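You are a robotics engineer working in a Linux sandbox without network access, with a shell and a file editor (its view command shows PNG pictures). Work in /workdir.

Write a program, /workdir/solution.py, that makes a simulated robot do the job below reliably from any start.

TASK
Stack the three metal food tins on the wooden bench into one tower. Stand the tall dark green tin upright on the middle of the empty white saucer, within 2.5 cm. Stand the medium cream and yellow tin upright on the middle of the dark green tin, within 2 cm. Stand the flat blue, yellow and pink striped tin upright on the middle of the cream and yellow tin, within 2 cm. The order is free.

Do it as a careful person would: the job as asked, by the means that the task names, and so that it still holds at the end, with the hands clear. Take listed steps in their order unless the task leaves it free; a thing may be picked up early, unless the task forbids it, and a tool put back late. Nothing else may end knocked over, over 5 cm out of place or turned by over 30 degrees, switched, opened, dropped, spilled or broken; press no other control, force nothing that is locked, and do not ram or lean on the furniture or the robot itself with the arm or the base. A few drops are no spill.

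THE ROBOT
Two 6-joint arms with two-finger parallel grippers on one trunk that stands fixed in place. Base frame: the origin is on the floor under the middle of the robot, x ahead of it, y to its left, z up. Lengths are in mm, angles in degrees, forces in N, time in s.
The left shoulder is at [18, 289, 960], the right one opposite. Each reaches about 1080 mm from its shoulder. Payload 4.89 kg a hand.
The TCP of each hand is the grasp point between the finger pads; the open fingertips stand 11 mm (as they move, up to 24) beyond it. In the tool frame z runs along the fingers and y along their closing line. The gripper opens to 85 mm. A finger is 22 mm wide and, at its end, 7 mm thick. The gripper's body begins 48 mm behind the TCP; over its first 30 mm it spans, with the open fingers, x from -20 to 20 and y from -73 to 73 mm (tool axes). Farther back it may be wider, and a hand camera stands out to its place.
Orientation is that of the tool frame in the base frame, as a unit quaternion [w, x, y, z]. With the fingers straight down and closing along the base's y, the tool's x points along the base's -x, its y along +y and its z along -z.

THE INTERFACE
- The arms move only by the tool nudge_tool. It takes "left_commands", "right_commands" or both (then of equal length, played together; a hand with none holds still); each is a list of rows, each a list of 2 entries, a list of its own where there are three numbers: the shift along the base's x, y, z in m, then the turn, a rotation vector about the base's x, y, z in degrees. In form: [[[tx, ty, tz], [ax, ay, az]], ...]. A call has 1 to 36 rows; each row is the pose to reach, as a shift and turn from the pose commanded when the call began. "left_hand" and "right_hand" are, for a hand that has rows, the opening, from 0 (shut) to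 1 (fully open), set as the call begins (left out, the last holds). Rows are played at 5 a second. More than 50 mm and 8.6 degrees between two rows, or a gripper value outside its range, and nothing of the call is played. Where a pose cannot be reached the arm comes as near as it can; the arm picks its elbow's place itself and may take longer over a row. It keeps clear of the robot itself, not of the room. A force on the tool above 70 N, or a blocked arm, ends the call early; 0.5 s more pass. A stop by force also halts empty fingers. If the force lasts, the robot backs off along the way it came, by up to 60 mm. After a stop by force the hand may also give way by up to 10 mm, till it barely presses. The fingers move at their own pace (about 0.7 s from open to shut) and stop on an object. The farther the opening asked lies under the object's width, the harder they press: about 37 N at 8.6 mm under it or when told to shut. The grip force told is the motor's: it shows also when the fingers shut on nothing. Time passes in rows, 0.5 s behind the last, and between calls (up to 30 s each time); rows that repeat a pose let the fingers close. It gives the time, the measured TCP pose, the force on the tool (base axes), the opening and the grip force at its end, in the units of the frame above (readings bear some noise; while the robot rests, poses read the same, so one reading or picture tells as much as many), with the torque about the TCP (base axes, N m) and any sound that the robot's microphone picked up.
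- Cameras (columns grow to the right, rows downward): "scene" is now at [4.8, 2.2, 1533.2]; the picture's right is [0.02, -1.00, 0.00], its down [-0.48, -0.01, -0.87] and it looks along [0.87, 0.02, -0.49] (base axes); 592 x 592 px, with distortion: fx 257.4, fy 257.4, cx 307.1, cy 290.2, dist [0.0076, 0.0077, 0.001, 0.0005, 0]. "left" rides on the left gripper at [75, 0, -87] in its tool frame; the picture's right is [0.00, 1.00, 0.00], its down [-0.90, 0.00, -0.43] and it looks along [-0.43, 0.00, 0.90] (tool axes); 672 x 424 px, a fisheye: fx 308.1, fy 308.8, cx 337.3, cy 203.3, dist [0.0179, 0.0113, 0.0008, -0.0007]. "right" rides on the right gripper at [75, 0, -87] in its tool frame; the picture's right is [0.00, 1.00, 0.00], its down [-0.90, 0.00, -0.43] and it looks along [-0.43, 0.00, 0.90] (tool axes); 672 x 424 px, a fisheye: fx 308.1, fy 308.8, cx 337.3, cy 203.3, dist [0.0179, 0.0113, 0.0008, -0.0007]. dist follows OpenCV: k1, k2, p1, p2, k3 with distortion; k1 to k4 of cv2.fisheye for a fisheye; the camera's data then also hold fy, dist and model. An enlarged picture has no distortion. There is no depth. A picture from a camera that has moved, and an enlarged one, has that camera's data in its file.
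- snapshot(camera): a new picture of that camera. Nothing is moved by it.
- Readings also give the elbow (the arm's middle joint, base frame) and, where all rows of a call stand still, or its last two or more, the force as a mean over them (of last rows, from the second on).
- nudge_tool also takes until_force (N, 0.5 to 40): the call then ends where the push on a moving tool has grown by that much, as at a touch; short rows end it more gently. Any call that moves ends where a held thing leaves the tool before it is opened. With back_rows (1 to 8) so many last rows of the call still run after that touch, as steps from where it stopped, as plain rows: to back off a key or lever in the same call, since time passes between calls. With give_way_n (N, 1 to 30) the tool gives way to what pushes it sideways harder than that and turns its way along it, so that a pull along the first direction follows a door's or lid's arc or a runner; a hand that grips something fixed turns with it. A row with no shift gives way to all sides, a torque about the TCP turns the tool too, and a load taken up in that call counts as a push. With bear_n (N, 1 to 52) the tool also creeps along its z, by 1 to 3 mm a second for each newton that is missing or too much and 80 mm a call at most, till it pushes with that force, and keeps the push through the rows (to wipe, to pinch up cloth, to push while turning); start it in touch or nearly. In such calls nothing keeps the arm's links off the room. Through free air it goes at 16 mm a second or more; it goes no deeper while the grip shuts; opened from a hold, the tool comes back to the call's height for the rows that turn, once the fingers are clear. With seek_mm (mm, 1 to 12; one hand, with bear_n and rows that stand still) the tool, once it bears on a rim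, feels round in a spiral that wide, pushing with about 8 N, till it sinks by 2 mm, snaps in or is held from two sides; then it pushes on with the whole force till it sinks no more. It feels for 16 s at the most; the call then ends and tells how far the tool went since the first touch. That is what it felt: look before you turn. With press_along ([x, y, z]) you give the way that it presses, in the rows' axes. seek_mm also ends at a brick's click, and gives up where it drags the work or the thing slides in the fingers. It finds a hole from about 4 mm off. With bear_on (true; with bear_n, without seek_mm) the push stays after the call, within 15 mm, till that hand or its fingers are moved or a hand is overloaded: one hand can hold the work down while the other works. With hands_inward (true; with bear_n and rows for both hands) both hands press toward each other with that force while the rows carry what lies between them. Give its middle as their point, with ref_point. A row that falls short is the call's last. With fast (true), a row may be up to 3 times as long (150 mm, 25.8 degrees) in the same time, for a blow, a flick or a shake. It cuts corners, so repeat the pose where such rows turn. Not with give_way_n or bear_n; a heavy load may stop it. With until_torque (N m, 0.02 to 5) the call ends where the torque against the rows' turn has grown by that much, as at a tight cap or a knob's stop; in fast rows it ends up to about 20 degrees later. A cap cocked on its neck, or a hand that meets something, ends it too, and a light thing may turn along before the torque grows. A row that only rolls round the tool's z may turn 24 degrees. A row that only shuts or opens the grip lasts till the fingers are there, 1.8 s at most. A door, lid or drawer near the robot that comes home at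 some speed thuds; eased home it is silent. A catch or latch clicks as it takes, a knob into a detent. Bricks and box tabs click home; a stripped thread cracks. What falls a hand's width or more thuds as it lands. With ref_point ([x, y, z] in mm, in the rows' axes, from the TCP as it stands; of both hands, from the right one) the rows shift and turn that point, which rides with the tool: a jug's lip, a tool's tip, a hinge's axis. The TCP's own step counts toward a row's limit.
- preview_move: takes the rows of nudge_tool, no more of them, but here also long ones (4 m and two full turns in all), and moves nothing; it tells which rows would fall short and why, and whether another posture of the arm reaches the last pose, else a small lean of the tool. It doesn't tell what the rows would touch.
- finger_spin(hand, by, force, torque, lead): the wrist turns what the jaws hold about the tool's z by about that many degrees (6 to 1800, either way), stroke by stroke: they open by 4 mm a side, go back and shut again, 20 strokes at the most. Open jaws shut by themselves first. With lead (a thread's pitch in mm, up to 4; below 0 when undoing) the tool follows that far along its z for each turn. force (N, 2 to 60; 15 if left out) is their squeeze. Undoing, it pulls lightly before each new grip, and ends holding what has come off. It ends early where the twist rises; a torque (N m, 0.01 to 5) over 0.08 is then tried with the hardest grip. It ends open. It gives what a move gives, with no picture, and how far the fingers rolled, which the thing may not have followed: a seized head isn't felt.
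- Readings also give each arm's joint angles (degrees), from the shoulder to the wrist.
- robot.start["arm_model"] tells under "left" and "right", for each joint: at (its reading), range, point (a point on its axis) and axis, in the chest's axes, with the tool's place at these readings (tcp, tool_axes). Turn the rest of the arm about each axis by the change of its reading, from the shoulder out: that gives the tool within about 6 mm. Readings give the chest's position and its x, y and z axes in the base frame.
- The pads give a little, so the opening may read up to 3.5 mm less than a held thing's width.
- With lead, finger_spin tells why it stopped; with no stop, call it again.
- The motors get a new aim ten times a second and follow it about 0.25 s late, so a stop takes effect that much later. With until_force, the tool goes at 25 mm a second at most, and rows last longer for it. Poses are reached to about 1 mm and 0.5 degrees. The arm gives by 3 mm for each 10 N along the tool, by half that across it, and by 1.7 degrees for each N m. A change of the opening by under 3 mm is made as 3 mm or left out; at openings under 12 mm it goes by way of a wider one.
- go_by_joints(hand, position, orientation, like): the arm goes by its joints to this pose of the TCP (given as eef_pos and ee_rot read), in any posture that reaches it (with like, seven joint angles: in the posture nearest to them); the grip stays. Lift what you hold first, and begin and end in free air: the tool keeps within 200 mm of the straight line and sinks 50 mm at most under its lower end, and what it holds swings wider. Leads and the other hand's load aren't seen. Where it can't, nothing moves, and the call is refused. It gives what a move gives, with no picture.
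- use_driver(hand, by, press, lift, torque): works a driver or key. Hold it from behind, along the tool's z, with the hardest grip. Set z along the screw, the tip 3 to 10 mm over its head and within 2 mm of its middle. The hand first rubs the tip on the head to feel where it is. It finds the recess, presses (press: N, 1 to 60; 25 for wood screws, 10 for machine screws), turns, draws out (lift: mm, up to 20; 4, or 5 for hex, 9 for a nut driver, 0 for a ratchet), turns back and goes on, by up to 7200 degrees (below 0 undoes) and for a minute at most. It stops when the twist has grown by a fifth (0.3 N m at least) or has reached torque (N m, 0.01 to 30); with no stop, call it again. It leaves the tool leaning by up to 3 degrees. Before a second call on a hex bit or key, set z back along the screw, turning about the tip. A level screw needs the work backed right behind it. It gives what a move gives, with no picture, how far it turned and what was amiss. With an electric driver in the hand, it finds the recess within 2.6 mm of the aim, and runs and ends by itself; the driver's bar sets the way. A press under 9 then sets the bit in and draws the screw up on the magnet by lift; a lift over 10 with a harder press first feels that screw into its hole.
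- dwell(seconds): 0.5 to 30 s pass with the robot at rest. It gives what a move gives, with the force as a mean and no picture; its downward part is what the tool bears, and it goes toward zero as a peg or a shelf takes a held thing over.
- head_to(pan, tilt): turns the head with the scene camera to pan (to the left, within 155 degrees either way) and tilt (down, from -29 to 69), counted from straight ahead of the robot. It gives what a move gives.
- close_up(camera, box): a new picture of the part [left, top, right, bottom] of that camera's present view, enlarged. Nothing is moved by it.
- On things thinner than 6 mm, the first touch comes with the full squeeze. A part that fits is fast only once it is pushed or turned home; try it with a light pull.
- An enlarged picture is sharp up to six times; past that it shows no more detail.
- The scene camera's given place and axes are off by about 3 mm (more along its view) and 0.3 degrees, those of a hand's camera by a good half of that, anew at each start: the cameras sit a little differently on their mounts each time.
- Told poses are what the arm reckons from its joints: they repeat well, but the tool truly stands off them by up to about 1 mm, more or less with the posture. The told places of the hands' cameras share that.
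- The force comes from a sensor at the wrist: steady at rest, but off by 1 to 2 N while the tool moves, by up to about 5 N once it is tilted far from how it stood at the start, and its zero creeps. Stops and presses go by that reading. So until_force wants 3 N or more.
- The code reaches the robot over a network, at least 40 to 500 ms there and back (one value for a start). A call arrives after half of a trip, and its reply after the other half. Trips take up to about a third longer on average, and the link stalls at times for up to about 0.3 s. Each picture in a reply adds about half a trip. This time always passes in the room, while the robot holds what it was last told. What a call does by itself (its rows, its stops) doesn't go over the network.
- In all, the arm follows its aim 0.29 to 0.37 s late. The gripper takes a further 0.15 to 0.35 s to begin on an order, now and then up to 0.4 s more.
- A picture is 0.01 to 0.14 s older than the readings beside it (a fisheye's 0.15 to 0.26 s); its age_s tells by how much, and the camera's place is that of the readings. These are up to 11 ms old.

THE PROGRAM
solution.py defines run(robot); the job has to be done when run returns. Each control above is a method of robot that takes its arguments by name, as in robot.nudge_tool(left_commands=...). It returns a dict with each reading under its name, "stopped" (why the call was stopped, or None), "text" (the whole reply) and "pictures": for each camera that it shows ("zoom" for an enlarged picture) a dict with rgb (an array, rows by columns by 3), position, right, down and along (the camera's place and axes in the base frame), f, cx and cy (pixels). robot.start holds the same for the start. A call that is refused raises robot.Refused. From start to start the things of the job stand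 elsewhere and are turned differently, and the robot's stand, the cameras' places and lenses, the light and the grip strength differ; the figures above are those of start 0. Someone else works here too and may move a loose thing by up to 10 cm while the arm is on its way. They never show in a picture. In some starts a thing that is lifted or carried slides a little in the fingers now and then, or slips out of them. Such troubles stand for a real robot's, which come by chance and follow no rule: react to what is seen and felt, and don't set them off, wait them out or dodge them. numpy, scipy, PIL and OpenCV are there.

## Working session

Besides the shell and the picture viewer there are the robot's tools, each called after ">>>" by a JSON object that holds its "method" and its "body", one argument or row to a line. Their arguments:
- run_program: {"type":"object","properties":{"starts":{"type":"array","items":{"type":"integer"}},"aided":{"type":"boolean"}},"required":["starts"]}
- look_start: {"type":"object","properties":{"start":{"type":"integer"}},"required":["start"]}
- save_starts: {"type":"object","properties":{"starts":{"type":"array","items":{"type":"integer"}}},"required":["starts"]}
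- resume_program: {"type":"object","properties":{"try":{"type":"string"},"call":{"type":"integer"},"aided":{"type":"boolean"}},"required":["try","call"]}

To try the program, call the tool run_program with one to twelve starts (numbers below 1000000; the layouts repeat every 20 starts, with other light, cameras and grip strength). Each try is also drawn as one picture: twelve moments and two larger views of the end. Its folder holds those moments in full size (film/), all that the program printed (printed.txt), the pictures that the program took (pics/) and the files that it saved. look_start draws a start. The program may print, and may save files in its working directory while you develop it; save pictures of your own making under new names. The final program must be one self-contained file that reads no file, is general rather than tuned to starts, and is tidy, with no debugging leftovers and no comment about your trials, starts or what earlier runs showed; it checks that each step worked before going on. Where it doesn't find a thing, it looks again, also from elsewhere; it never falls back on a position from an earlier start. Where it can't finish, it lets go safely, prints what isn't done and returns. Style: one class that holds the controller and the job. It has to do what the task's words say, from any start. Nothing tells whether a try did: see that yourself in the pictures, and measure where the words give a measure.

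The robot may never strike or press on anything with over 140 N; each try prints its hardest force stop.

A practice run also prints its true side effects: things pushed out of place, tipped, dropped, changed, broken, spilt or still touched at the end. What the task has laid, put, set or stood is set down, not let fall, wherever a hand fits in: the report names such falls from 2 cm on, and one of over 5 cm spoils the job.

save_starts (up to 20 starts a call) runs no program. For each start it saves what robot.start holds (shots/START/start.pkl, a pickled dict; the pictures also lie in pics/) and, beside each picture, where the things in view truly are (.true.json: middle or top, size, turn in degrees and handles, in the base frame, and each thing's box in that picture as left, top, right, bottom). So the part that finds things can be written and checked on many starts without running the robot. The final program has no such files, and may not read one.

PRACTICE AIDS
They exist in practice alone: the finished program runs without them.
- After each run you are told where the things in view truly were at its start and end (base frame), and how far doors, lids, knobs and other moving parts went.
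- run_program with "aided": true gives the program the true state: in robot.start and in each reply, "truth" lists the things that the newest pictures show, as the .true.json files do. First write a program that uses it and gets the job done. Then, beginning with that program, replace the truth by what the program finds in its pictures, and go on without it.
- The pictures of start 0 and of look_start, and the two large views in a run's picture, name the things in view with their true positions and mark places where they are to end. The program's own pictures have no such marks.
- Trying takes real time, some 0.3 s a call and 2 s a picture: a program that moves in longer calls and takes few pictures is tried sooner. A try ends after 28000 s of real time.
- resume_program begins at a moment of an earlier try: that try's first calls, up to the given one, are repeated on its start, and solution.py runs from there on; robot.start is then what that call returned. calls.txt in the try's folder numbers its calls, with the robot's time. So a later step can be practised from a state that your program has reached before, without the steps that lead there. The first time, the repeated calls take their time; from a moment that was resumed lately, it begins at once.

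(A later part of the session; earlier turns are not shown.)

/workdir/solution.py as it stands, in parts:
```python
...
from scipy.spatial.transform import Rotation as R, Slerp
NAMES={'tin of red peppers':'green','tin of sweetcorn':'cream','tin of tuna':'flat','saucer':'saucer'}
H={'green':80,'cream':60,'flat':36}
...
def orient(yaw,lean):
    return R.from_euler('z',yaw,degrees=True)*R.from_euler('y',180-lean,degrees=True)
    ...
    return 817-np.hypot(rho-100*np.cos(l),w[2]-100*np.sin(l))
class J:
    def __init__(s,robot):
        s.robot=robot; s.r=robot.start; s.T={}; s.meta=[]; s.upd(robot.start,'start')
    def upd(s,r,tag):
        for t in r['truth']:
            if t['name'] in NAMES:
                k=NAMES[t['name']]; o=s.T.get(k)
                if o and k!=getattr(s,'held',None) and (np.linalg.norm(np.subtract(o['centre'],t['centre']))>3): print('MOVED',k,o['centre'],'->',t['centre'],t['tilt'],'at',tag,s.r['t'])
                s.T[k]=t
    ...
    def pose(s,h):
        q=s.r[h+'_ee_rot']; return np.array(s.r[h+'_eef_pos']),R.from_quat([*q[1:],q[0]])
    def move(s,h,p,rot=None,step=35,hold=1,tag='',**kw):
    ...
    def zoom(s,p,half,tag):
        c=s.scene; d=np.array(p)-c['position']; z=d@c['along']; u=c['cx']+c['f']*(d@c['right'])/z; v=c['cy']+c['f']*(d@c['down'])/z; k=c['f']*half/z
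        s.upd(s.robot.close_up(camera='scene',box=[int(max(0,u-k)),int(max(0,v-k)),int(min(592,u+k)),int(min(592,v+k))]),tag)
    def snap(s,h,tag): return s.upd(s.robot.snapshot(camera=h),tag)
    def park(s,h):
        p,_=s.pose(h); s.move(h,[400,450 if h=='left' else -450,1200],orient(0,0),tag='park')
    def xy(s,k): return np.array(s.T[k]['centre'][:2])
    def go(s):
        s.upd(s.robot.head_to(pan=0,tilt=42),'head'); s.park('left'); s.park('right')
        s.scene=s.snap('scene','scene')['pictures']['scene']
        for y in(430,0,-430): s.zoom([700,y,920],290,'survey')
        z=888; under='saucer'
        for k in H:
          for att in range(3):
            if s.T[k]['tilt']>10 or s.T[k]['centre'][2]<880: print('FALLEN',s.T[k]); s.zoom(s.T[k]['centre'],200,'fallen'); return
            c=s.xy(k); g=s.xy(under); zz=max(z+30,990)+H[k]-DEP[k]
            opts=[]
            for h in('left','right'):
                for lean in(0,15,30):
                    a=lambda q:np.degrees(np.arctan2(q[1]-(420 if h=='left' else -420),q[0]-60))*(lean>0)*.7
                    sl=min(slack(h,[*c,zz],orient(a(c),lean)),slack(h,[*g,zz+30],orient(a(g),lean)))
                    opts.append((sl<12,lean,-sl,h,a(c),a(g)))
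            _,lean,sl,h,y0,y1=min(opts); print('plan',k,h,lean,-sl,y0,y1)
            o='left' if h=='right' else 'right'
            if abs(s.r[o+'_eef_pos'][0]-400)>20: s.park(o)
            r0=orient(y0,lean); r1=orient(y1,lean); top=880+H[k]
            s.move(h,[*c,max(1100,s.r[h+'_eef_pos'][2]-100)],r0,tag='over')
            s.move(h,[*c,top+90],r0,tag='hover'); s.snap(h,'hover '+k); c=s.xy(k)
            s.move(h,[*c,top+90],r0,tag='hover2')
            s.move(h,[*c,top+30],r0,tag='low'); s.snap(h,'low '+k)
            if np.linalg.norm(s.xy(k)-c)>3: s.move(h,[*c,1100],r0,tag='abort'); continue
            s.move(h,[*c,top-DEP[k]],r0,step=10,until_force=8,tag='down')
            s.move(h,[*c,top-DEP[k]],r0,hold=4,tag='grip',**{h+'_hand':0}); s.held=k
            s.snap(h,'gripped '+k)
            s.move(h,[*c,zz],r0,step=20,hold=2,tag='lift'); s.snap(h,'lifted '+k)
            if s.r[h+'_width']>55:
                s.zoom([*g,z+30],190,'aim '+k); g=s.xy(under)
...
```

```bash
cd /workdir/runs; short(){ sed -e 's/stopped in row.*as far along as the tool got/TOUCH/' -e 's/^LOST.*/LOST/' | cut -c1-190; }; echo ==3; short < 003_start3/printed.txt | head -48; for s in 1 2 4 5 6 7 8 9 10; do echo == $s; short < 003_start$s/printed.txt | grep -E "MOVED|LOST|heard|FALL|plan green|lift|set |open" | head -30 | sed -e 's/ err [0-9.]* / /' ; done | cut -c1-150
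```

```text
==3
   3.7 park           left err 0.5 at [400.0, 450.0, 1200.5] w 85.2 g 0.1 f [0.6, -0.5, -0.4]   
   6.3 park           right err 0.4 at [399.6, -450.0, 1199.8] w 85.2 g 0.0 f [0.3, 0.4, -0.1]   
plan green right 15 69.25658405486445 10.874110056437642 30.489112128344907
  10.0 over           right err 0.4 at [632.1, -260.7, 1099.7] w 85.2 g 0.0 f [-0.3, -0.6, 0.5]   
  11.4 hover          right err 1.0 at [632.5, -261.7, 1050.6] w 85.2 g 0.1 f [0.4, -0.5, 0.4]   
  12.7 hover2         right err 0.6 at [632.3, -260.6, 1049.6] w 85.2 g 0.0 f [-0.2, -0.2, 0.3]   
  14.1 low            right err 0.6 at [631.6, -261.2, 990.4] w 85.2 g 0.0 f [0.1, -0.8, -0.1]   
  17.4 down           right err 0.1 at [631.9, -261.1, 938.0] w 85.2 g 0.0 f [-0.3, -0.3, -0.1]   
  19.2 grip           right err 0.4 at [632.3, -260.7, 937.9] w 73.6 g 35.5 f [-0.1, -0.56, -0.1]   
  21.8 lift           right err 0.4 at [632.1, -260.8, 1048.3] w 73.6 g 35.9 f [-0.31, -0.42, -4.01] ([-0.0, -0.0, -18.0], 0)  
  26.7 carry          right err 1.1 at [669.2, 159.6, 1047.4] w 73.2 g 33.7 f [-0.16, -0.24, -4.22] ([-0.0, 0.0, -18.0], 0)  
  28.4 carry2         right err 0.7 at [670.7, 160.0, 1048.0] w 73.2 g 33.5 f [-0.14, -0.7, -4.12] ([0.0, 0.0, -18.0], 0)  
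  30.4 lower          right err 0.2 at [670.2, 160.1, 971.0] w 73.2 g 33.1 f [0.04, 0.08, -3.85] ([-0.0, -0.0, -18.0], 0)  
  33.2 set            right err 10.6 at [670.2, 160.3, 946.6] w 73.2 g 33.9 f [-0.6, -0.6, -2.2] ([-0.0, -0.0, -19.0], 0) TOUCH 
  35.1 open           right err 0.1 at [670.2, 160.2, 946.5] w 85.2 g 0.0 f [-0.25, -0.4, -0.66] ([-0.0, -1.0, -20.0], 2)  
  36.9 up             right err 1.1 at [669.3, 159.2, 1008.0] w 85.2 g 0.0 f [-0.2, 0.1, -1.0]   
plan cream left 0 145.04540101673854 -0.0 -0.0
  42.3 park           right err 1.0 at [399.9, -449.0, 1200.1] w 85.2 g 0.1 f [-0.1, 0.3, -0.6]   
  46.3 over           left err 0.7 at [653.9, 40.3, 1100.7] w 85.2 g 0.1 f [0.0, 0.7, 0.0]   
  47.9 hover          left err 0.6 at [653.6, 41.4, 1029.7] w 85.2 g 0.1 f [0.5, 0.0, -0.3]   
  49.3 hover2         left err 0.7 at [654.3, 41.6, 1029.9] w 85.2 g 0.2 f [0.3, 0.1, -0.8]   
  50.8 low            left err 0.8 at [653.8, 40.2, 970.0] w 85.2 g 0.1 f [0.2, -0.1, -0.1]   
  54.0 down           left err 0.3 at [654.2, 41.0, 918.2] w 85.2 g 0.1 f [0.2, 0.2, 0.2]   
  56.4 grip           left err 0.4 at [654.2, 41.0, 918.3] w 66.0 g 35.5 f [0.12, 0.21, 0.28]   
  58.5 lift           left err 1.3 at [654.2, 41.0, 1034.7] w 46.0 g 1.6 f [0.3, 0.4, -0.3] ([12.0, 18.0, -125.0], 0) stopped in row 7 (left hand): the held thing left the tool; the commande
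  60.7 lost           left err 0.3 at [654.0, 41.0, 1094.5] w 85.2 g 0.0 f [-0.1, 0.2, -0.5]   
  64.9 park           left err 0.4 at [400.0, 450.2, 1200.3] w 85.2 g 0.0 f [0.6, 0.0, -0.7]   
LOST
plan cream left 0 144.3582013705834 -0.0 -0.0
  69.5 over           left err 0.6 at [666.0, 58.4, 1100.1] w 85.2 g 0.0 f [-0.3, 0.4, 0.1]   
  71.1 hover          left err 0.9 at [665.4, 59.6, 1029.9] w 85.2 g 0.1 f [0.3, 0.5, -0.1]   
  72.5 hover2         left err 0.8 at [666.7, 58.6, 1030.0] w 85.2 g 0.0 f [-0.5, 0.3, -0.1]   
  73.9 low            left err 0.3 at [666.0, 58.9, 969.7] w 85.2 g 0.1 f [-0.2, 0.6, 0.0]   
  76.6 down           left err 17.3 at [666.2, 58.3, 935.3] w 85.2 g 0.3 f [0.2, 0.1, 0.8]  TOUCH 
MOVED green [670.0, 158.0, 927.0] -> [671.0, 152.0, 931.0] 12 at grip 76.6
  79.0 grip           left err 20.0 at [666.7, 58.1, 938.0] w 66.0 g 34.9 f [-4.69, -3.81, 36.56]   
MOVED green [671.0, 153.0, 931.0] -> [668.0, 160.0, 925.0] 0 at lift 79.0
  81.4 lift           left err 19.9 at [665.2, 61.0, 1016.2] w 66.0 g 34.4 f [-0.58, 0.07, -2.2] ([-0.0, -2.0, -28.0], 6)  
MOVED green [668.0, 160.0, 925.0] -> [684.0, 242.0, 920.0] 95 at carry 81.4
MOVED saucer [669.0, 160.0, 888.0] -> [671.0, 168.0, 902.0] 24 at carry 81.4
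  83.9 carry          left err 0.3 at [667.8, 159.9, 1035.8] w 66.0 g 34.9 f [-0.21, 0.52, -2.49] ([0.0, -1.0, -28.0], 3)  
MOVED green [683.0, 242.0, 920.0] -> [678.0, 242.0, 920.0] 95 at carried cream 83.9
  86.3 carry2         left err 0.8 at [677.9, 242.4, 1036.7] w 66.0 g 35.0 f [0.52, 0.5, -2.67] ([0.0, -1.0, -28.0], 2)  
  87.8 lower          left err 0.4 at [678.0, 242.3, 1030.8] w 66.0 g 34.8 f [0.01, 0.2, -1.87] ([0.0, -1.0, -28.0], 2)  
  90.1 set            left err 20.0 at [678.9, 241.5, 1016.0] w 66.0 g 35.4 f [0.0, -0.4, -1.6] ([0.0, -2.0, -28.0], 2) TOUCH 
  92.3 open           left err 1.1 at [677.8, 241.3, 1016.1] w 84.8 g 0.0 f [0.23, -0.21, -0.94] ([-516.0, -35.0, -947.0], 41)  [('heard', 'thud')]
MOVED cream [162.0, 206.0, 69.0] -> [152.0, 258.0, 30.0] 0 at up 92.3
  94.0 up             left err 0.2 at [678.1, 242.1, 1067.9] w 84.8 g 0.1 f [0.0, 0.0, -0.7]   
== 1
plan green right 0 110.68916367296174 0.0 0.0
  22.7 lift           right at [620.0, -249.2, 1047.4] w 73.5 g 33.6 f [-0.15, 0.31, -3.13] ([0.0, 0.0, -18.0], 0)  
  34.1 set            right at [629.8, 20.1, 946.3] w 73.5 g 33.7 f [0.4, 0.5, -2.8] ([0.0, -0.0, -18.0], 1) TOUCH 
  36.1 open           right at [629.8, 20.1, 946.1] w 84.9 g 0.0 f [0.02, 0.24, -0.12] ([0.0, -0.0, -21.0], 0)  
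  54.0 lift           right at [626.1, -148.3, 1035.5] w 65.7 g 33.3 f [-0.2, -0.12, -2.17] ([-0.0, 0.0, -8.0], 0)  
  64.1 set            right at [629.9, 20.1, 1003.4] w 65.7 g 33.4 f [-0.1, 0.0, -1.5] ([0.0, -0.0, -8.0], 0) TOUCH 
  66.1 open           right at [630.0, 20.0, 1003.5] w 84.9 g 0.0 f [-0.03, -0.03, -0.01] ([0.0, 0.0, -8.0], 0)  
  88.8 lift           left at [666.2, 369.9, 1080.0] w 68.1 g 33.2 f [-0.39, 0.02, -1.47] ([-0.0, 0.0, -6.0], 0)  
 100.5 set            left at [629.5, 20.2, 1048.8] w 68.1 g 32.8 f [0.4, -0.6, 1.3] ([0.0, -0.0, -6.0], 0) TOUCH 
 103.1 open           left at [629.5, 20.2, 1048.8] w 84.9 g 0.0 f [0.16, -0.29, 0.49] ([0.0, -0.0, -6.0], 0)  
== 2
plan green right 0 131.96492974185082 0.0 0.0
  21.1 lift           right at [622.4, -297.0, 1047.6] w 73.6 g 42.2 f [0.1, -0.82, -3.84] ([-0.0, 0.0, -19.0], 0)  
  30.3 set            right at [634.4, -27.3, 946.4] w 73.6 g 42.0 f [0.5, -0.3, -1.6] ([-0.0, 0.0, -18.0], 0) TOUCH 
  32.2 open           right at [634.4, -27.3, 946.4] w 85.3 g 0.2 f [0.09, -0.68, 0.77] ([-0.0, 0.0, -18.0], 0)  
  47.5 lift           right at [613.2, -153.0, 1035.6] w 65.5 g 41.3 f [-0.63, -0.58, -2.18] ([-0.0, 0.0, -9.0], 0)  
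  55.2 set            right at [633.7, -26.3, 1006.0] w 65.5 g 41.9 f [-0.5, -0.3, -1.2] ([-1.0, 0.0, -8.0], 0) TOUCH 
  57.3 open           right at [633.8, -26.3, 1006.0] w 85.3 g 0.1 f [-0.07, -0.34, 0.0] ([-1.0, 0.0, -8.0], 0)  
  77.5 lift           left at [608.5, 248.7, 1080.8] w 68.1 g 42.4 f [-0.31, 0.1, -1.35] ([-0.0, -1.0, -6.0], 0)  
  86.4 set            left at [633.1, -25.9, 1051.6] w 68.1 g 42.2 f [0.2, 0.2, 1.3] ([-0.0, -0.0, -6.0], 0) TOUCH 
  88.5 open           left at [633.1, -25.9, 1051.6] w 85.3 g 0.1 f [0.16, 0.28, 0.77] ([-0.0, -0.0, -6.0], 0)  
== 4
plan green right 0 77.6051722112868 0.0 0.0
  26.8 lift           right at [670.9, -345.9, 1048.4] w 73.7 g 29.6 f [0.32, 0.3, -3.64] ([0.0, -0.0, -17.0], 0)  
  39.8 set            right at [665.1, 35.9, 945.7] w 73.7 g 29.4 f [0.1, -0.4, -1.9] ([-0.0, 0.0, -18.0], 0) TOUCH 
  41.9 open           right at [665.1, 35.9, 945.7] w 84.7 g 0.0 f [0.27, -0.32, -0.08] ([-0.0, 0.0, -18.0], 1)  
  67.6 lift           left at [621.0, -102.9, 1035.9] w 65.7 g 29.4 f [-0.03, 0.72, -2.26] ([0.0, -0.0, -8.0], 0)  
  78.0 set            left at [664.7, 36.0, 1005.9] w 65.7 g 29.6 f [0.6, 0.6, -2.0] ([0.0, 0.0, -8.0], 1) TOUCH 
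  80.1 open           left at [664.8, 36.1, 1006.0] w 85.1 g 0.0 f [0.47, 0.42, -0.18] ([0.0, -0.0, -8.0], 1)  
  99.2 lift           left at [655.8, 182.9, 1080.9] w 67.6 g 29.4 f [0.09, 0.86, -1.06] ([0.0, 0.0, -5.0], 0)  
 109.9 set            left at [665.1, 36.1, 1050.7] w 67.6 g 29.7 f [0.2, 0.3, 1.8] ([-0.0, -0.0, -5.0], 1) TOUCH 
MOVED green [665.0, 36.0, 928.0] -> [668.0, 35.0, 928.0] 5 at open 109.9
MOVED cream [665.0, 36.0, 998.0] -> [673.0, 35.0, 998.0] 5 at open 109.9
 112.0 open           left at [665.1, 36.1, 1050.8] w 84.7 g 0.1 f [0.3, 0.09, 0.78] ([12.0, -2.0, -6.0], 5)  
== 5
plan green left 0 36.66515741727471 -0.0 -0.0
  26.4 lift           left at [660.4, -135.9, 1047.9] w 63.6 g 0.1 f [-0.4, -0.3, -0.5] ([24.0, -27.0, -128.0], 0) stopped in row 7 (left hand): the h
LOST
plan green left 15 70.52125587182809 -30.138146773320212 -14.805503149453115
MOVED green [684.0, -163.0, 920.0] -> [661.0, -229.0, 920.0] 0 at low 47.7
plan green right 15 53.87666839306462 12.34131298455677 31.301778983017595
  73.6 lift           right at [661.7, -229.3, 1047.8] w 73.9 g 28.3 f [-0.85, -0.13, -3.69] ([-1.0, 0.0, -18.0], 1)  
  87.1 set            right at [670.7, 184.6, 945.4] w 73.9 g 28.5 f [-1.0, 0.2, -3.2] ([-1.0, -1.0, -18.0], 2) TOUCH 
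  89.1 open           right at [669.5, 184.6, 945.3] w 85.2 g 0.0 f [-0.78, 0.09, -0.83] ([2.0, 0.0, -18.0], 3)  
 114.8 lift           left at [614.0, -18.0, 1036.9] w 65.5 g 28.0 f [0.04, -0.04, -2.29] ([-1.0, 0.0, -8.0], 0)  
 126.1 set            left at [671.5, 184.8, 1005.5] w 65.3 g 26.8 f [-0.2, -0.1, -1.8] ([-0.0, 0.0, -8.0], 3) TOUCH 
 128.2 open           left at [671.6, 185.0, 1005.6] w 84.7 g 0.0 f [-0.08, 0.2, -0.65] ([-1.0, 0.0, -9.0], 3)  
 148.5 lift           left at [617.7, 568.9, 1080.7] w 67.9 g 28.5 f [-0.39, -0.09, -1.34] ([-1.0, 0.0, -5.0], 0)  
 161.2 set            left at [671.1, 184.2, 1050.1] w 67.9 g 28.8 f [-0.1, -0.4, -0.5] ([-0.0, 1.0, -5.0], 3) TOUCH 
 163.3 open           left at [671.1, 184.4, 1050.1] w 85.2 g 0.0 f [-0.14, -0.07, -0.25] ([-0.0, 1.0, -5.0], 3)  
== 6
plan green right 0 83.93693138719539 0.0 0.0
  25.7 lift           right at [631.9, -262.6, 1026.2] w 41.3 g 1.6 f [-0.3, 0.2, -0.6] ([-1.0, -0.0, -106.0], 0) stopped in row 5 (right hand): the h
LOST
plan green right 0 83.93693138719539 0.0 0.0
  51.4 lift           right at [631.6, -263.3, 1047.5] w 73.6 g 43.0 f [-0.5, 0.31, -4.25] ([-1.0, 0.0, -18.0], 0)  
  64.8 set            right at [641.4, 55.0, 946.3] w 73.6 g 43.1 f [-0.3, 0.2, -2.1] ([-0.0, 0.0, -18.0], 0) TOUCH 
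  67.0 open           right at [641.4, 55.1, 946.2] w 84.8 g 0.0 f [-0.01, 0.37, -0.24] ([2.0, -2.0, -18.0], 4)  
  87.2 lift           right at [616.3, -122.5, 1035.4] w 65.9 g 43.5 f [-0.19, 0.39, -2.62] ([1.0, 0.0, -8.0], 0)  
  99.2 set            right at [643.5, 53.7, 1006.3] w 65.9 g 43.1 f [-0.2, 0.3, -1.6] ([0.0, 0.0, -8.0], 0) TOUCH 
 101.5 open           right at [643.5, 53.8, 1006.3] w 84.8 g 0.0 f [-0.11, 0.13, -0.55] ([6.0, -6.0, -9.0], 5)  
 125.6 lift           left at [636.7, 255.0, 1003.0] w 52.5 g 1.3 f [-0.2, 1.1, -0.5] ([1.0, 1.0, -105.0], 0) stopped in row 6 (left hand): the held t
LOST
 151.8 lift           left at [637.8, 255.8, 1080.6] w 67.2 g 43.8 f [0.03, 0.78, -1.62] ([0.0, 0.0, -6.0], 0)  
 164.0 set            left at [649.9, 48.3, 1052.7] w 67.2 g 43.2 f [-0.1, 0.8, 0.3] ([0.0, -0.0, -6.0], 1) TOUCH 
 166.3 open           left at [650.0, 48.4, 1052.7] w 85.1 g 0.0 f [-0.03, 0.73, 0.5] ([1.0, -1.0, -8.0], 5)  
== 7
plan green right 0 26.810727306761805 0.0 0.0
  22.2 lift           right at [645.9, -257.5, 1048.3] w 73.6 g 38.5 f [-0.32, -0.11, -3.44] ([0.0, 2.0, -18.0], 1)  
  33.7 set            right at [666.0, 123.4, 946.5] w 73.6 g 38.7 f [0.6, -0.4, -1.8] ([0.0, 2.0, -18.0], 1) TOUCH 
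  35.7 open           right at [666.1, 123.1, 946.4] w 85.2 g 0.1 f [0.02, 0.21, -0.49] ([2.0, -1.0, -18.0], 5)  
  59.5 lift           left at [634.0, -7.4, 1036.2] w 65.5 g 38.1 f [-0.87, 0.05, -2.39] ([0.0, 0.0, -8.0], 0)  
  68.3 set            left at [668.2, 122.2, 1006.6] w 65.5 g 38.2 f [-0.5, 0.0, -1.9] ([-0.0, 1.0, -9.0], 0) TOUCH 
  70.5 open           left at [668.2, 122.2, 1006.7] w 84.8 g 0.1 f [-0.69, 0.18, -0.09] ([5.0, -5.0, -10.0], 5)  
  87.9 lift           left at [623.0, 316.3, 1080.2] w 68.0 g 38.3 f [-0.68, -0.04, -1.25] ([0.0, -0.0, -5.0], 0)  
  97.3 set            left at [673.0, 117.7, 1052.0] w 68.0 g 37.4 f [-0.4, 0.1, -0.9] ([0.0, 0.0, -5.0], 1) TOUCH 
  99.3 open           left at [673.1, 117.7, 1052.5] w 84.8 g 0.0 f [-0.34, 0.01, 0.09] ([1.0, 0.0, -8.0], 4)  
== 8
plan green right 0 110.51350633096797 0.0 0.0
MOVED green [643.0, -273.0, 920.0] -> [661.0, -333.0, 920.0] 0 at low 11.9
MOVED green [661.0, -333.0, 920.0] -> [667.0, -350.0, 920.0] 0 at low green 13.2
plan green right 0 110.51350633096797 0.0 0.0
  27.7 lift           right at [666.8, -349.9, 1047.8] w 73.1 g 27.2 f [-0.01, -0.21, -3.49] ([-1.0, -0.0, -19.0], 0)  
  37.5 set            right at [670.3, -37.0, 946.3] w 73.1 g 28.2 f [0.7, -0.2, -2.3] ([-0.0, 0.0, -18.0], 0) TOUCH 
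  39.4 open           right at [670.3, -37.0, 946.3] w 84.9 g 0.1 f [0.41, -0.04, -0.26] ([-0.0, 0.0, -21.0], 0)  
  55.1 lift           right at [649.2, -158.1, 1036.0] w 66.0 g 27.9 f [-0.22, -0.04, -2.16] ([-0.0, 0.0, -8.0], 1)  
  63.0 set            right at [670.4, -36.4, 1003.3] w 66.0 g 28.2 f [0.2, 0.2, -1.1] ([-0.0, 0.0, -8.0], 0) TOUCH 
  64.9 open           right at [670.4, -36.3, 1003.3] w 85.1 g 0.0 f [0.2, 0.19, 0.18] ([-0.0, 0.0, -8.0], 0)  
  86.0 lift           left at [640.8, 137.2, 1080.3] w 68.1 g 27.6 f [-0.48, -0.01, -1.8] ([0.0, -0.0, -6.0], 0)  
  94.5 set            left at [670.0, -36.4, 1048.5] w 68.1 g 27.3 f [-0.5, 0.5, 1.0] ([0.0, -1.0, -6.0], 0) TOUCH 
  96.4 open           left at [669.9, -36.4, 1048.5] w 85.1 g 0.1 f [-0.45, 0.24, -0.01] ([0.0, -1.0, -6.0], 0)  
== 9
plan green right 15 50.66267472536208 -0.06396652576159743 28.04254912051166
MOVED green [687.0, -421.0, 920.0] -> [706.0, -511.0, 920.0] 0 at low 14.5
plan green right 15 50.66267472536208 -5.612822579420306 28.04254912051166
  33.9 lift           right at [706.0, -511.5, 1048.3] w 73.2 g 43.8 f [0.23, 0.71, -3.45] ([1.0, -0.0, -18.0], 0)  
  48.9 set            right at [719.5, 134.9, 948.4] w 73.2 g 43.6 f [-0.7, 0.3, -2.0] ([0.0, 0.0, -20.0], 0) TOUCH 
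  51.0 open           right at [719.5, 134.9, 948.4] w 85.1 g 0.1 f [-0.33, 0.18, -0.56] ([0.0, 0.0, -20.0], 0)  
  77.3 lift           left at [687.3, -69.0, 1035.9] w 65.5 g 43.3 f [-0.56, 0.41, -2.03] ([-0.0, 0.0, -8.0], 0)  
  88.4 set            left at [719.3, 134.8, 1005.7] w 65.5 g 43.1 f [-0.3, 0.6, -0.7] ([-0.0, 0.0, -8.0], 0) TOUCH 
  90.6 open           left at [719.3, 134.8, 1005.7] w 84.7 g 0.0 f [-0.19, 0.86, 0.15] ([-8.0, 0.0, -9.0], 5)  
 110.5 lift           left at [688.2, 435.2, 1080.9] w 67.6 g 43.6 f [-0.25, 0.61, -1.32] ([-0.0, -0.0, -6.0], 0)  
 122.2 set            left at [711.1, 135.1, 1052.7] w 67.6 g 43.1 f [-0.6, -0.1, -0.8] ([-0.0, -0.0, -6.0], 1) TOUCH 
 124.3 open           left at [711.2, 135.1, 1052.8] w 85.1 g 0.0 f [-0.3, -0.1, -0.03] ([-1.0, -0.0, -7.0], 5)  
== 10
plan green right 15 12.51786362811606 8.784064909160687 30.149998752183706
  23.5 lift           right at [671.4, -284.4, 1048.0] w 74.0 g 22.5 f [-0.12, -0.2, -3.63] ([-0.0, 0.0, -18.0], 0)  
  37.1 set            right at [720.8, 196.9, 945.9] w 74.0 g 22.8 f [-0.3, 0.0, -2.3] ([-1.0, 0.0, -18.0], 0) TOUCH 
  39.1 open           right at [720.7, 196.9, 945.9] w 85.2 g 0.0 f [-0.53, -0.14, -0.81] ([-1.0, -1.0, -19.0], 2)  
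  64.1 lift           left at [701.3, 24.1, 1001.7] w 15.9 g 0.0 f [-0.3, 0.4, -0.4] ([-1.0, 1.0, -92.0], 0) stopped in row 5 (left hand): the held th
LOST
  89.4 lift           left at [700.0, 25.1, 1036.2] w 66.0 g 22.7 f [-0.25, -0.08, -1.88] ([0.0, 1.0, -8.0], 1)  
  99.4 set            left at [720.0, 196.1, 1006.2] w 66.0 g 22.5 f [-0.5, 0.5, -1.5] ([0.0, 1.0, -8.0], 1) TOUCH 
 101.6 open           left at [720.0, 196.2, 1006.3] w 85.2 g 0.1 f [-0.58, 0.13, 0.47] ([0.0, 1.0, -9.0], 3)  
 120.4 lift           left at [674.8, 551.2, 1066.3] w 20.0 g 1.7 f [-0.4, 0.3, 0.2] ([-3.0, -5.0, -168.0], 0) stopped in row 9 (left hand): the held 
LOST
 143.3 lift           left at [672.4, 545.9, 1081.2] w 67.2 g 22.8 f [-0.53, -0.1, -1.06] ([-0.0, 1.0, -12.0], 0)  
 154.8 set            left at [720.1, 197.1, 1058.6] w 67.2 g 22.9 f [0.0, -0.2, 0.3] ([1.0, 1.0, -13.0], 1) TOUCH 
 156.8 open           left at [720.1, 197.0, 1058.6] w 85.2 g 0.1 f [-0.13, -0.13, 0.23] ([1.0, 1.0, -14.0], 3)  
```

```bash
cd /workdir; cat > dev/data.py <<'E'
import json,glob,numpy as np,cv2,os
NAMES={'tin of red peppers':'green','tin of sweetcorn':'cream','tin of tuna':'flat','saucer':'saucer'}
def load_run(d,images=True):
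    meta=json.load(open(d+'/meta.json'))
    fs=[f for f in sorted(glob.glob(d+'/pics/*.png'),key=lambda f:int(os.path.basename(f).split('_')[0])) if not os.path.basename(f).startswith('000_')]
    assert len(fs)==len(meta),(d,len(fs),len(meta))
    out=[]
    for f,m in zip(fs,meta):
        p=json.load(open(f[:-4]+'.json'))
        for k in('position','right','down','along','dist'):
            if k in p: p[k]=np.array(p[k])
        if images: p['rgb']=cv2.imread(f)[...,::-1].copy()
        out.append(dict(pic=p,file=f,tag=m['tag'],state=m['state'],truth={NAMES[t['name']]:t for t in m.get('truth') or [] if t['name'] in NAMES},all=m.get('truth')))
    return out
def sheet(ims,cols,path,w=None,labels=None):
    w=w or max(i.shape[1] for i in ims); ims=[cv2.resize(i,(w,int(i.shape[0]*w/i.shape[1])),interpolation=cv2.INTER_AREA) for i in ims]
    h=max(i.shape[0] for i in ims); rows=-(-len(ims)//cols)
    o=np.zeros((h*rows,w*cols,3),np.uint8)
    for k,i in enumerate(ims):
        i=np.ascontiguousarray(i)
        if labels: cv2.putText(i,str(labels[k]),(3,14),0,.45,(0,0,0),3); cv2.putText(i,str(labels[k]),(3,14),0,.45,(0,255,255),1)
        o[h*(k//cols):h*(k//cols)+i.shape[0],w*(k%cols):w*(k%cols)+w]=i
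    cv2.imwrite(path,o[...,::-1],[cv2.IMWRITE_JPEG_QUALITY,90])
E
ls runs/003_start5 | head; python - <<'E'
import sys; sys.path.insert(0,'dev')
from data import *
D=load_run('runs/003_start7')
ims=[d for d in D if d['pic'].get('model')=='fisheye' and not d['tag'].startswith('carried')]
sheet([d['pic']['rgb'] for d in ims],3,'pics/a.jpg',w=560,labels=[d['tag'] for d in ims])
E
```

```text
calls.txt
film
film.png
meta.json
pics
printed.txt
solution.py
```

View /workdir/pics/a.jpg

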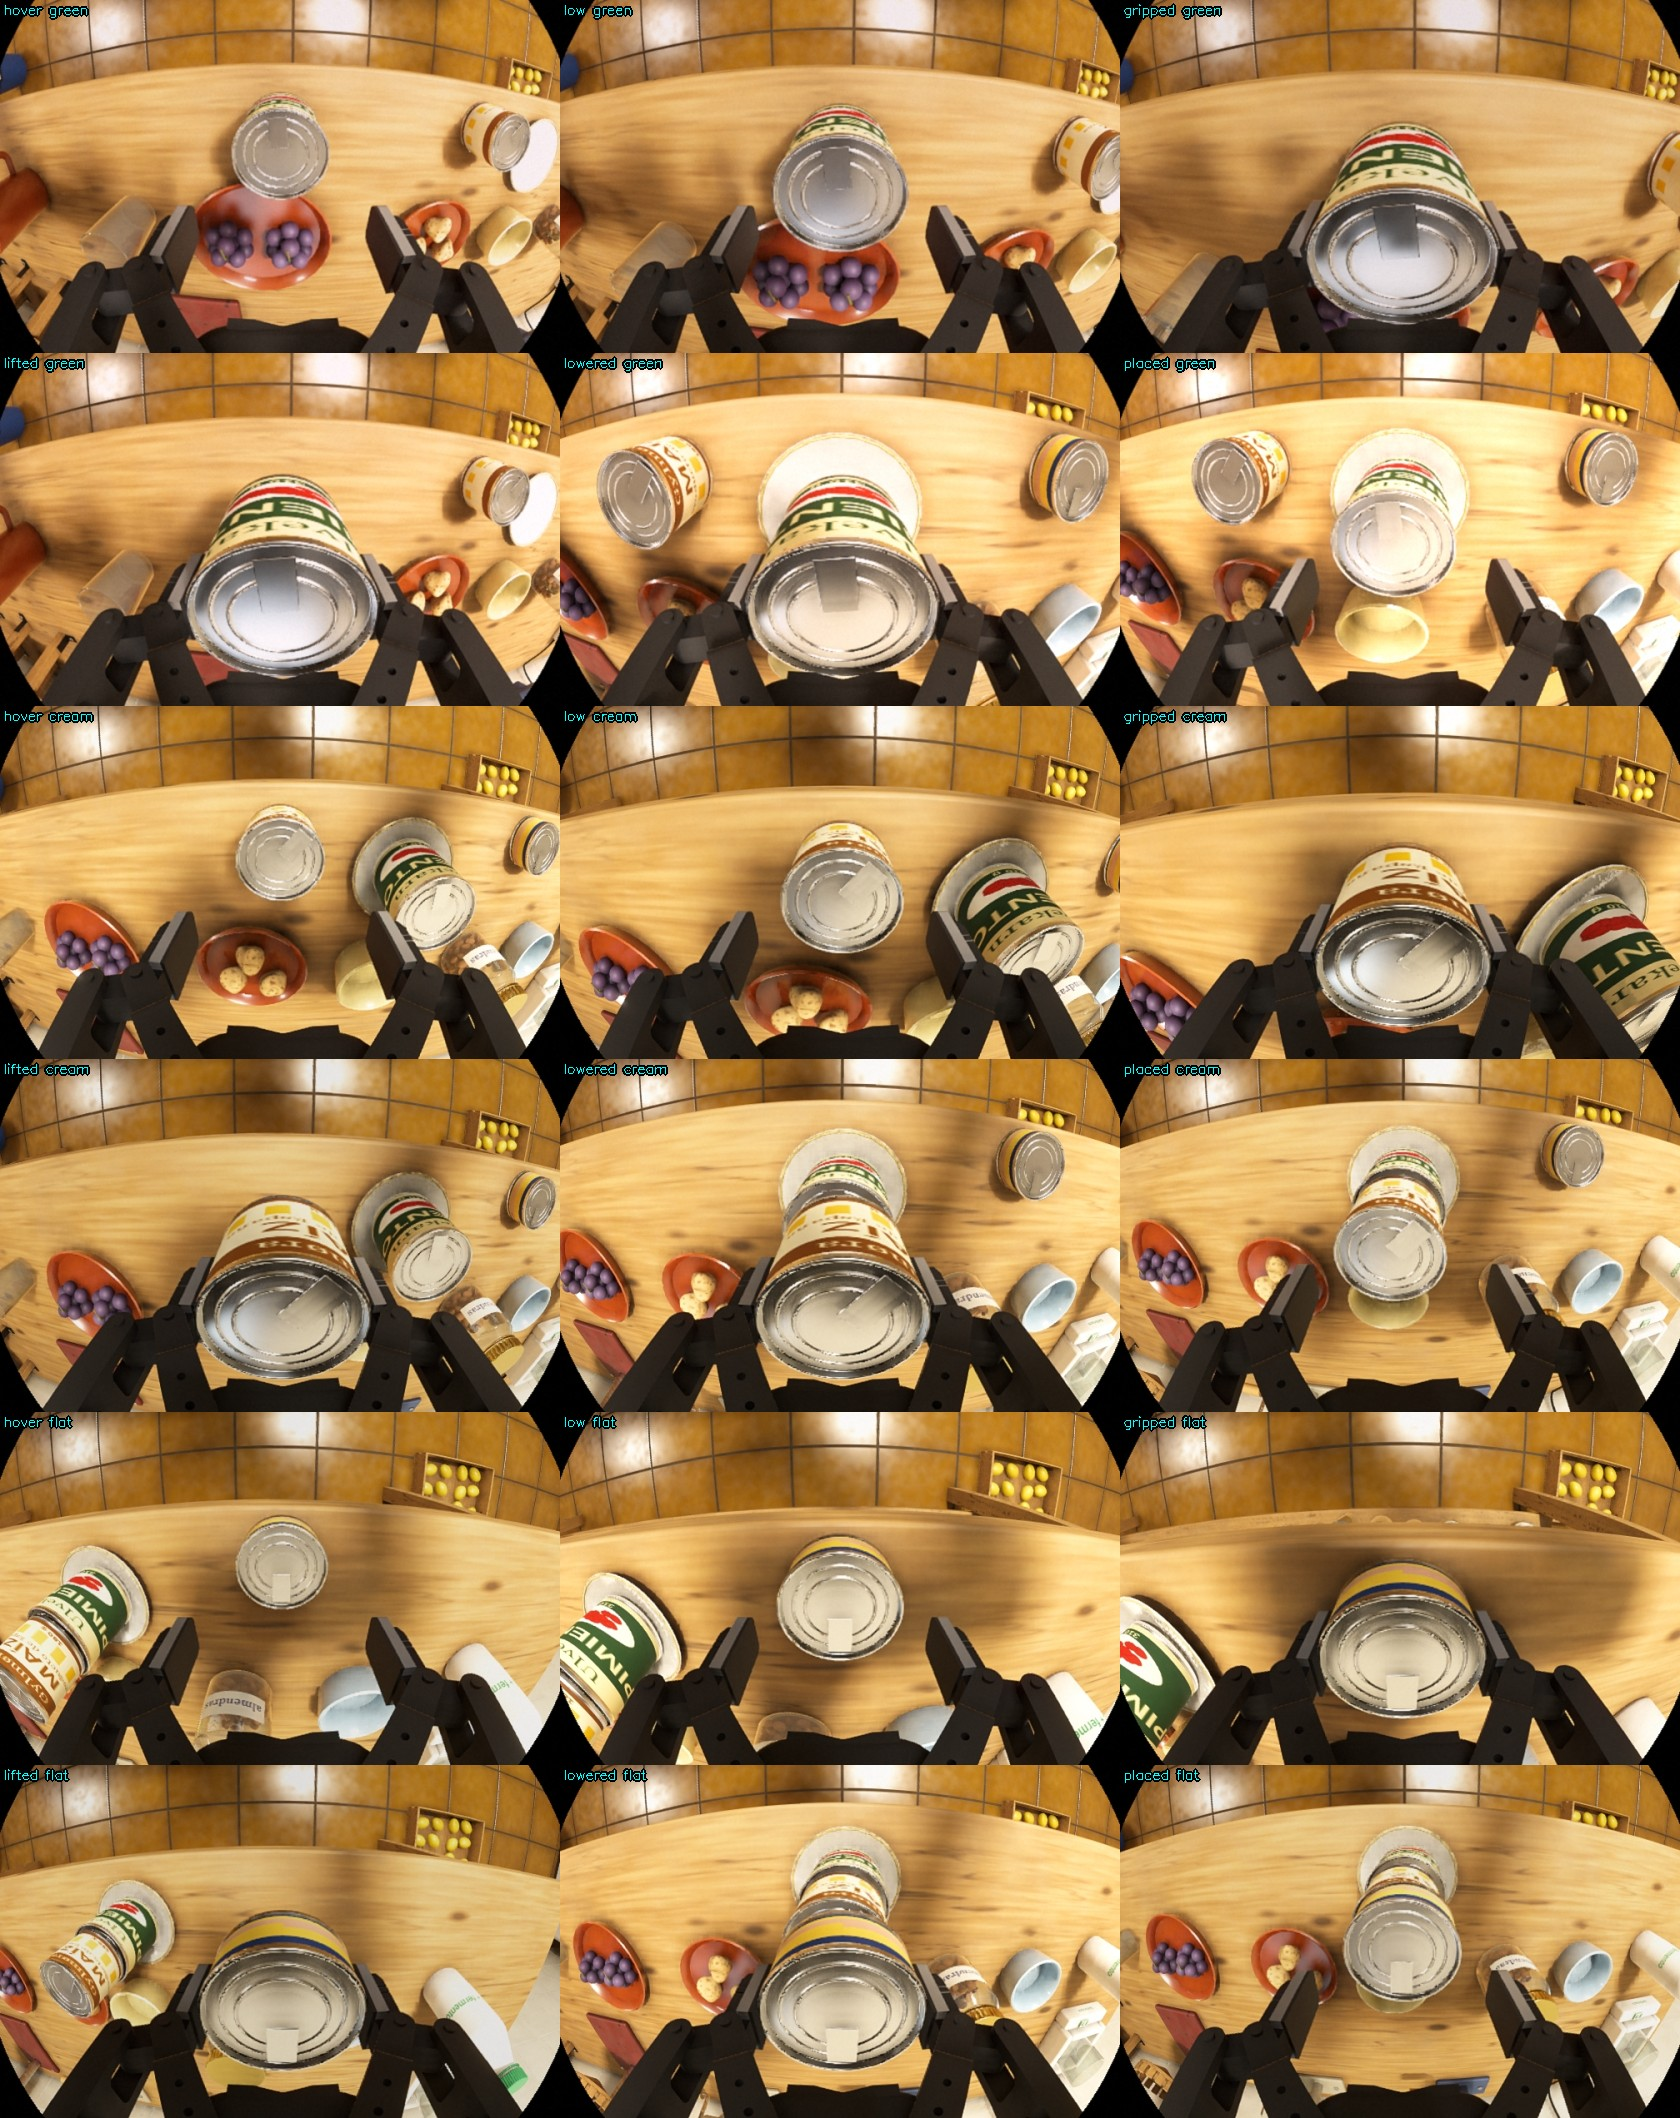

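```bash
cd /workdir; cp solution.py dev/collect1.py; python - <<'E'
s=open('/workdir/dev/collect1.py').read()
s=s.replace("class J:","_print=print\nLOG=open('log.txt','w')\ndef print(*a): _print(*a,file=LOG,flush=True)\nclass J:")
open('/workdir/dev/collect1.py','w').write(s)
s=s[:s.index("    def go(s):")]+'''    def go(s):
        s.upd(s.robot.head_to(pan=0,tilt=42),'head'); s.park('left'); h='right'; k='green'; r0=orient(0,0)
        s.snap('scene','s')
        c=s.xy(k); g=s.xy('saucer')
        s.move(h,[*c,1100],r0); s.move(h,[*c,990],r0); s.move(h,[*c,938],step=10); s.move(h,[*c,938],hold=4,right_hand=0); s.held=k
        s.move(h,[*c,1048]); s.move(h,[*g,1048])
        def rep(tag):
            t=s.T[k]; _print(tag,'tin',np.subtract(t['centre'],[*s.xy('saucer'),0]),t['tilt'],t['foot_top_z'],'saucer',s.xy('saucer')-g,s.T['saucer']['tilt'],'tcp',np.round(np.subtract(s.r[h+'_eef_pos'],[*g,0]),1),s.r[h+'_force'],(s.r['stopped'] or '')[:150])
        for mode,off in [('plain',(0,0)),('press',(0,0)),('plain',(2,0)),('plain',(0,4)),('plain',(8,0)),('seek',(0,0)),('seek',(2,0)),('seek',(-2,2)),('give',(2,0)),('give',(-1,1))]:
            q=s.xy('saucer')+off; dz=s.r[h+'_eef_pos'][2]-s.T[k]['centre'][2]
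            s.move(h,[*q,928+dz+12],r0,hold=2); 
            s.move(h,[*q,928+dz-10],r0,step=4,until_force=6); _print('--',mode,off); rep(' touch')
            Z=[[[0,0,0],[0,0,0]]]
            if mode=='press': s.upd(s.robot.nudge_tool(right_commands=Z*10,bear_n=20),'p'); rep(' pressed')
            if mode=='seek': r=s.upd(s.robot.nudge_tool(right_commands=Z*5,bear_n=8,seek_mm=4),'p'); rep(' seek'); _print(r['t'],r['text'].split('\\n')[-1][:200])
            if mode=='give': r=s.upd(s.robot.nudge_tool(right_commands=Z*15,bear_n=15,give_way_n=1),'p'); rep(' give')
            s.move(h,s.pose(h)[0],hold=5,right_hand=1); rep(' open')
            c=s.xy(k); s.move(h,[*c,s.T[k]['centre'][2]+18],r0); s.move(h,s.pose(h)[0],hold=4,right_hand=0); rep(' regrip')
            s.move(h,s.pose(h)[0]+[0,0,12])
def run(robot): J(robot).go()
'''
open('/workdir/solution.py','w').write(s)
E
```

```text
(no output)
```

>>> {"method": "run_program", "body": {
  "starts": [4],
  "aided": true
}}

```text
start 4: the program ran to its end; ended at 198 s after 75 calls; force stops 0; side effects: piquillo is still touched; picture: runs/004_start4/film.png
truly, at the start (base frame, mm): tin of red peppers middle [670.0, -346.0, 920.0], turned -61.0 degrees; saucer middle [665.0, 36.0, 888.0], turned 26.0 degrees; tin of sweetcorn middle [621.0, -103.0, 910.0], turned -175.0 degrees; tin of tuna middle [656.0, 183.0, 898.0], turned -131.0 degrees; lid of the almonds jar middle [834.0, 100.0, 994.0], turned -90.0 degrees; bottle of cultured milk cap middle [770.0, 470.0, 1073.0], turned -90.0 degrees; dry crust middle [805.0, -210.0, 898.0], turned -180.0 degrees; jar of almonds middle [834.0, 100.0, 939.0], turned -90.0 degrees; almond dish middle [834.0, 240.0, 903.0], turned 180.0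 degrees; dry crust middle [844.0, -234.0, 897.0], turned -179.0 degrees; crust dish middle [834.0, -210.0, 889.0], turned 180.0 degrees; bunch of grapes middle [824.0, -413.0, 907.0], turned 180.0 degrees; dry crust middle [850.0, -184.0, 898.0], turned -180.0 degrees; bottle of cultured milk middle [770.0, 470.0, 979.0], turned -90.0 degrees
truly, at the end (base frame, mm): tin of red peppers middle [664.0, 38.0, 940.0], turned -63.0 degrees; saucer middle [663.0, 38.0, 888.0], turned 19.0 degrees; tin of sweetcorn middle [621.0, -103.0, 910.0], turned -175.0 degrees; tin of tuna middle [656.0, 183.0, 898.0], turned -131.0 degrees; jar of almonds middle [834.0, 100.0, 939.0], turned -90.0 degrees; lid of the almonds jar middle [834.0, 100.0, 994.0], turned -90.0 degrees; crumb dish middle [834.0, -60.0, 903.0], turned 180.0 degrees; almond dish middle [834.0, 240.0, 903.0], turned 180.0 degrees; dry crust middle [805.0, -210.0, 898.0], turned -180.0 degrees; dry crust middle [850.0, -184.0, 898.0], turned -180.0 degrees; crust dish middle [834.0, -210.0, 889.0], turned 180.0 degrees; dry crust middle [844.0, -234.0, 897.0], turned -179.0 degrees; almond mill crank middle [1030.0, 63.0, 958.0], turned to 0.0 degrees (shut 0.0, open 360.0); bottle of cultured milk cap middle [770.0, 470.0, 1073.0], turned -90.0 degrees; bottle of cultured milk middle [770.0, 470.0, 979.0], turned -90.0 degrees
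truly, parts that move: grape press ram slides from 0 (shut) to 62 (open) mm: -0 at the start, -0 to -0 on the way, -0 at the end; bread grater crank turns from 0 (shut) to 360 (open) degrees: 0 at the start, 0 to 0 on the way, 0 at the end; almond mill crank turns from 0 (shut) to 360 (open) degrees: 0 at the start, 0 to 0 on the way, 0 at the end

-- seek (2, 0)
 touch tin [  2.   1. 929.] 1 [888.0, 969.0] saucer [-1. -1.] 0 tcp [ 8.000e-01 -3.000e-01  9.426e+02] [0.4, -0.3, -2.9] stopped in row 5 (right hand): the force on the tool changed by as much as was asked; the commanded pose now lies on the row's line, as far along as t
 seek tin [  0.   0. 925.] 0 [885.0, 965.0] saucer [ 1. -1.] 0 tcp [ 5.000e-01 -1.000e+00  9.381e+02] [0.3, 2.6, 2.4] 
128.5 head pan, tilt: [0.0, 42.0]
 open tin [  0.   0. 925.] 0 [885.0, 965.0] saucer [ 1. -1.] 0 tcp [ 4.000e-01 -1.400e+00  9.381e+02] [0.4, -0.1, -0.3] 
 regrip tin [  0.   0. 925.] 0 [885.0, 965.0] saucer [ 1. -1.] 0 tcp [  1.7  -1.6 941. ] [0.5, -0.5, -0.1] 
-- seek (-2, 2)
 touch tin [ -2.   2. 929.] 1 [888.0, 970.0] saucer [ 1. -1.] 0 tcp [0.000e+00 9.000e-01 9.449e+02] [0.7, -0.9, -1.3] stopped in row 6 (right hand): the force on the tool changed by as much as was asked; the commanded pose now lies on the row's line, as far along as t
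 seek tin [  0.   0. 925.] 0 [885.0, 965.0] saucer [-2.  2.] 0 tcp [ -1.1   1.8 940. ] [-1.0, -1.3, 6.2] 
158.1 head pan, tilt: [0.0, 42.0]
 open tin [  0.   0. 925.] 0 [885.0, 965.0] saucer [-2.  2.] 0 tcp [ -1.    1.7 940. ] [0.7, -0.6, 0.0] 
 regrip tin [  0.   0. 925.] 0 [885.0, 965.0] saucer [-2.  2.] 0 tcp [ -3.    2.  940.4] [1.3, -0.8, 0.1] 
-- give (2, 0)
 touch tin [  3.   1. 929.] 1 [888.0, 969.0] saucer [-2.  2.] 0 tcp [1.000e-01 2.200e+00 9.438e+02] [0.0, 0.0, -3.2] stopped in row 6 (right hand): the force on the tool changed by as much as was asked; the commanded pose now lies on the row's line, as far along as t
 give tin [  1.   0. 927.] 4 [885.0, 970.0] saucer [-2.  2.] 0 tcp [ -1.8   1.8 942.2] [0.3, 1.2, 10.1] 
 open tin [  1.   0. 927.] 4 [885.0, 970.0] saucer [-2.  2.] 0 tcp [ -1.9   1.8 942.2] [0.3, -0.1, -0.3] 
 regrip tin [  1.   0. 927.] 4 [885.0, 970.0] saucer [-2.  2.] 0 tcp [ -1.5   2.3 937.7] [-0.7, -0.6, 0.2] 
-- give (-1, 1)
 touch tin [  1.   1. 928.] 4 [885.0, 971.0] saucer [-2.  2.] 0 tcp [ -2.3   3.1 938.9] [0.7, -0.7, -2.1] stopped in row 6 (right hand): the force on the tool changed by as much as was asked; the commanded pose now lies on the row's line, as far along as t
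 give tin [  1.   0. 928.] 4 [885.0, 970.0] saucer [-2.  2.] 0 tcp [ -1.9   1.9 937.8] [0.4, -1.8, 9.7] 
 open tin [  1.   0. 928.] 4 [885.0, 970.0] saucer [-2.  2.] 0 tcp [ -2.    1.7 937.8] [0.4, 0.0, 0.2] 
 regrip tin [  0.   1. 927.] 3 [885.0, 970.0] saucer [-2.  2.] 0 tcp [ -2.1   2.2 938.3] [-0.5, -0.1, -0.2]
```

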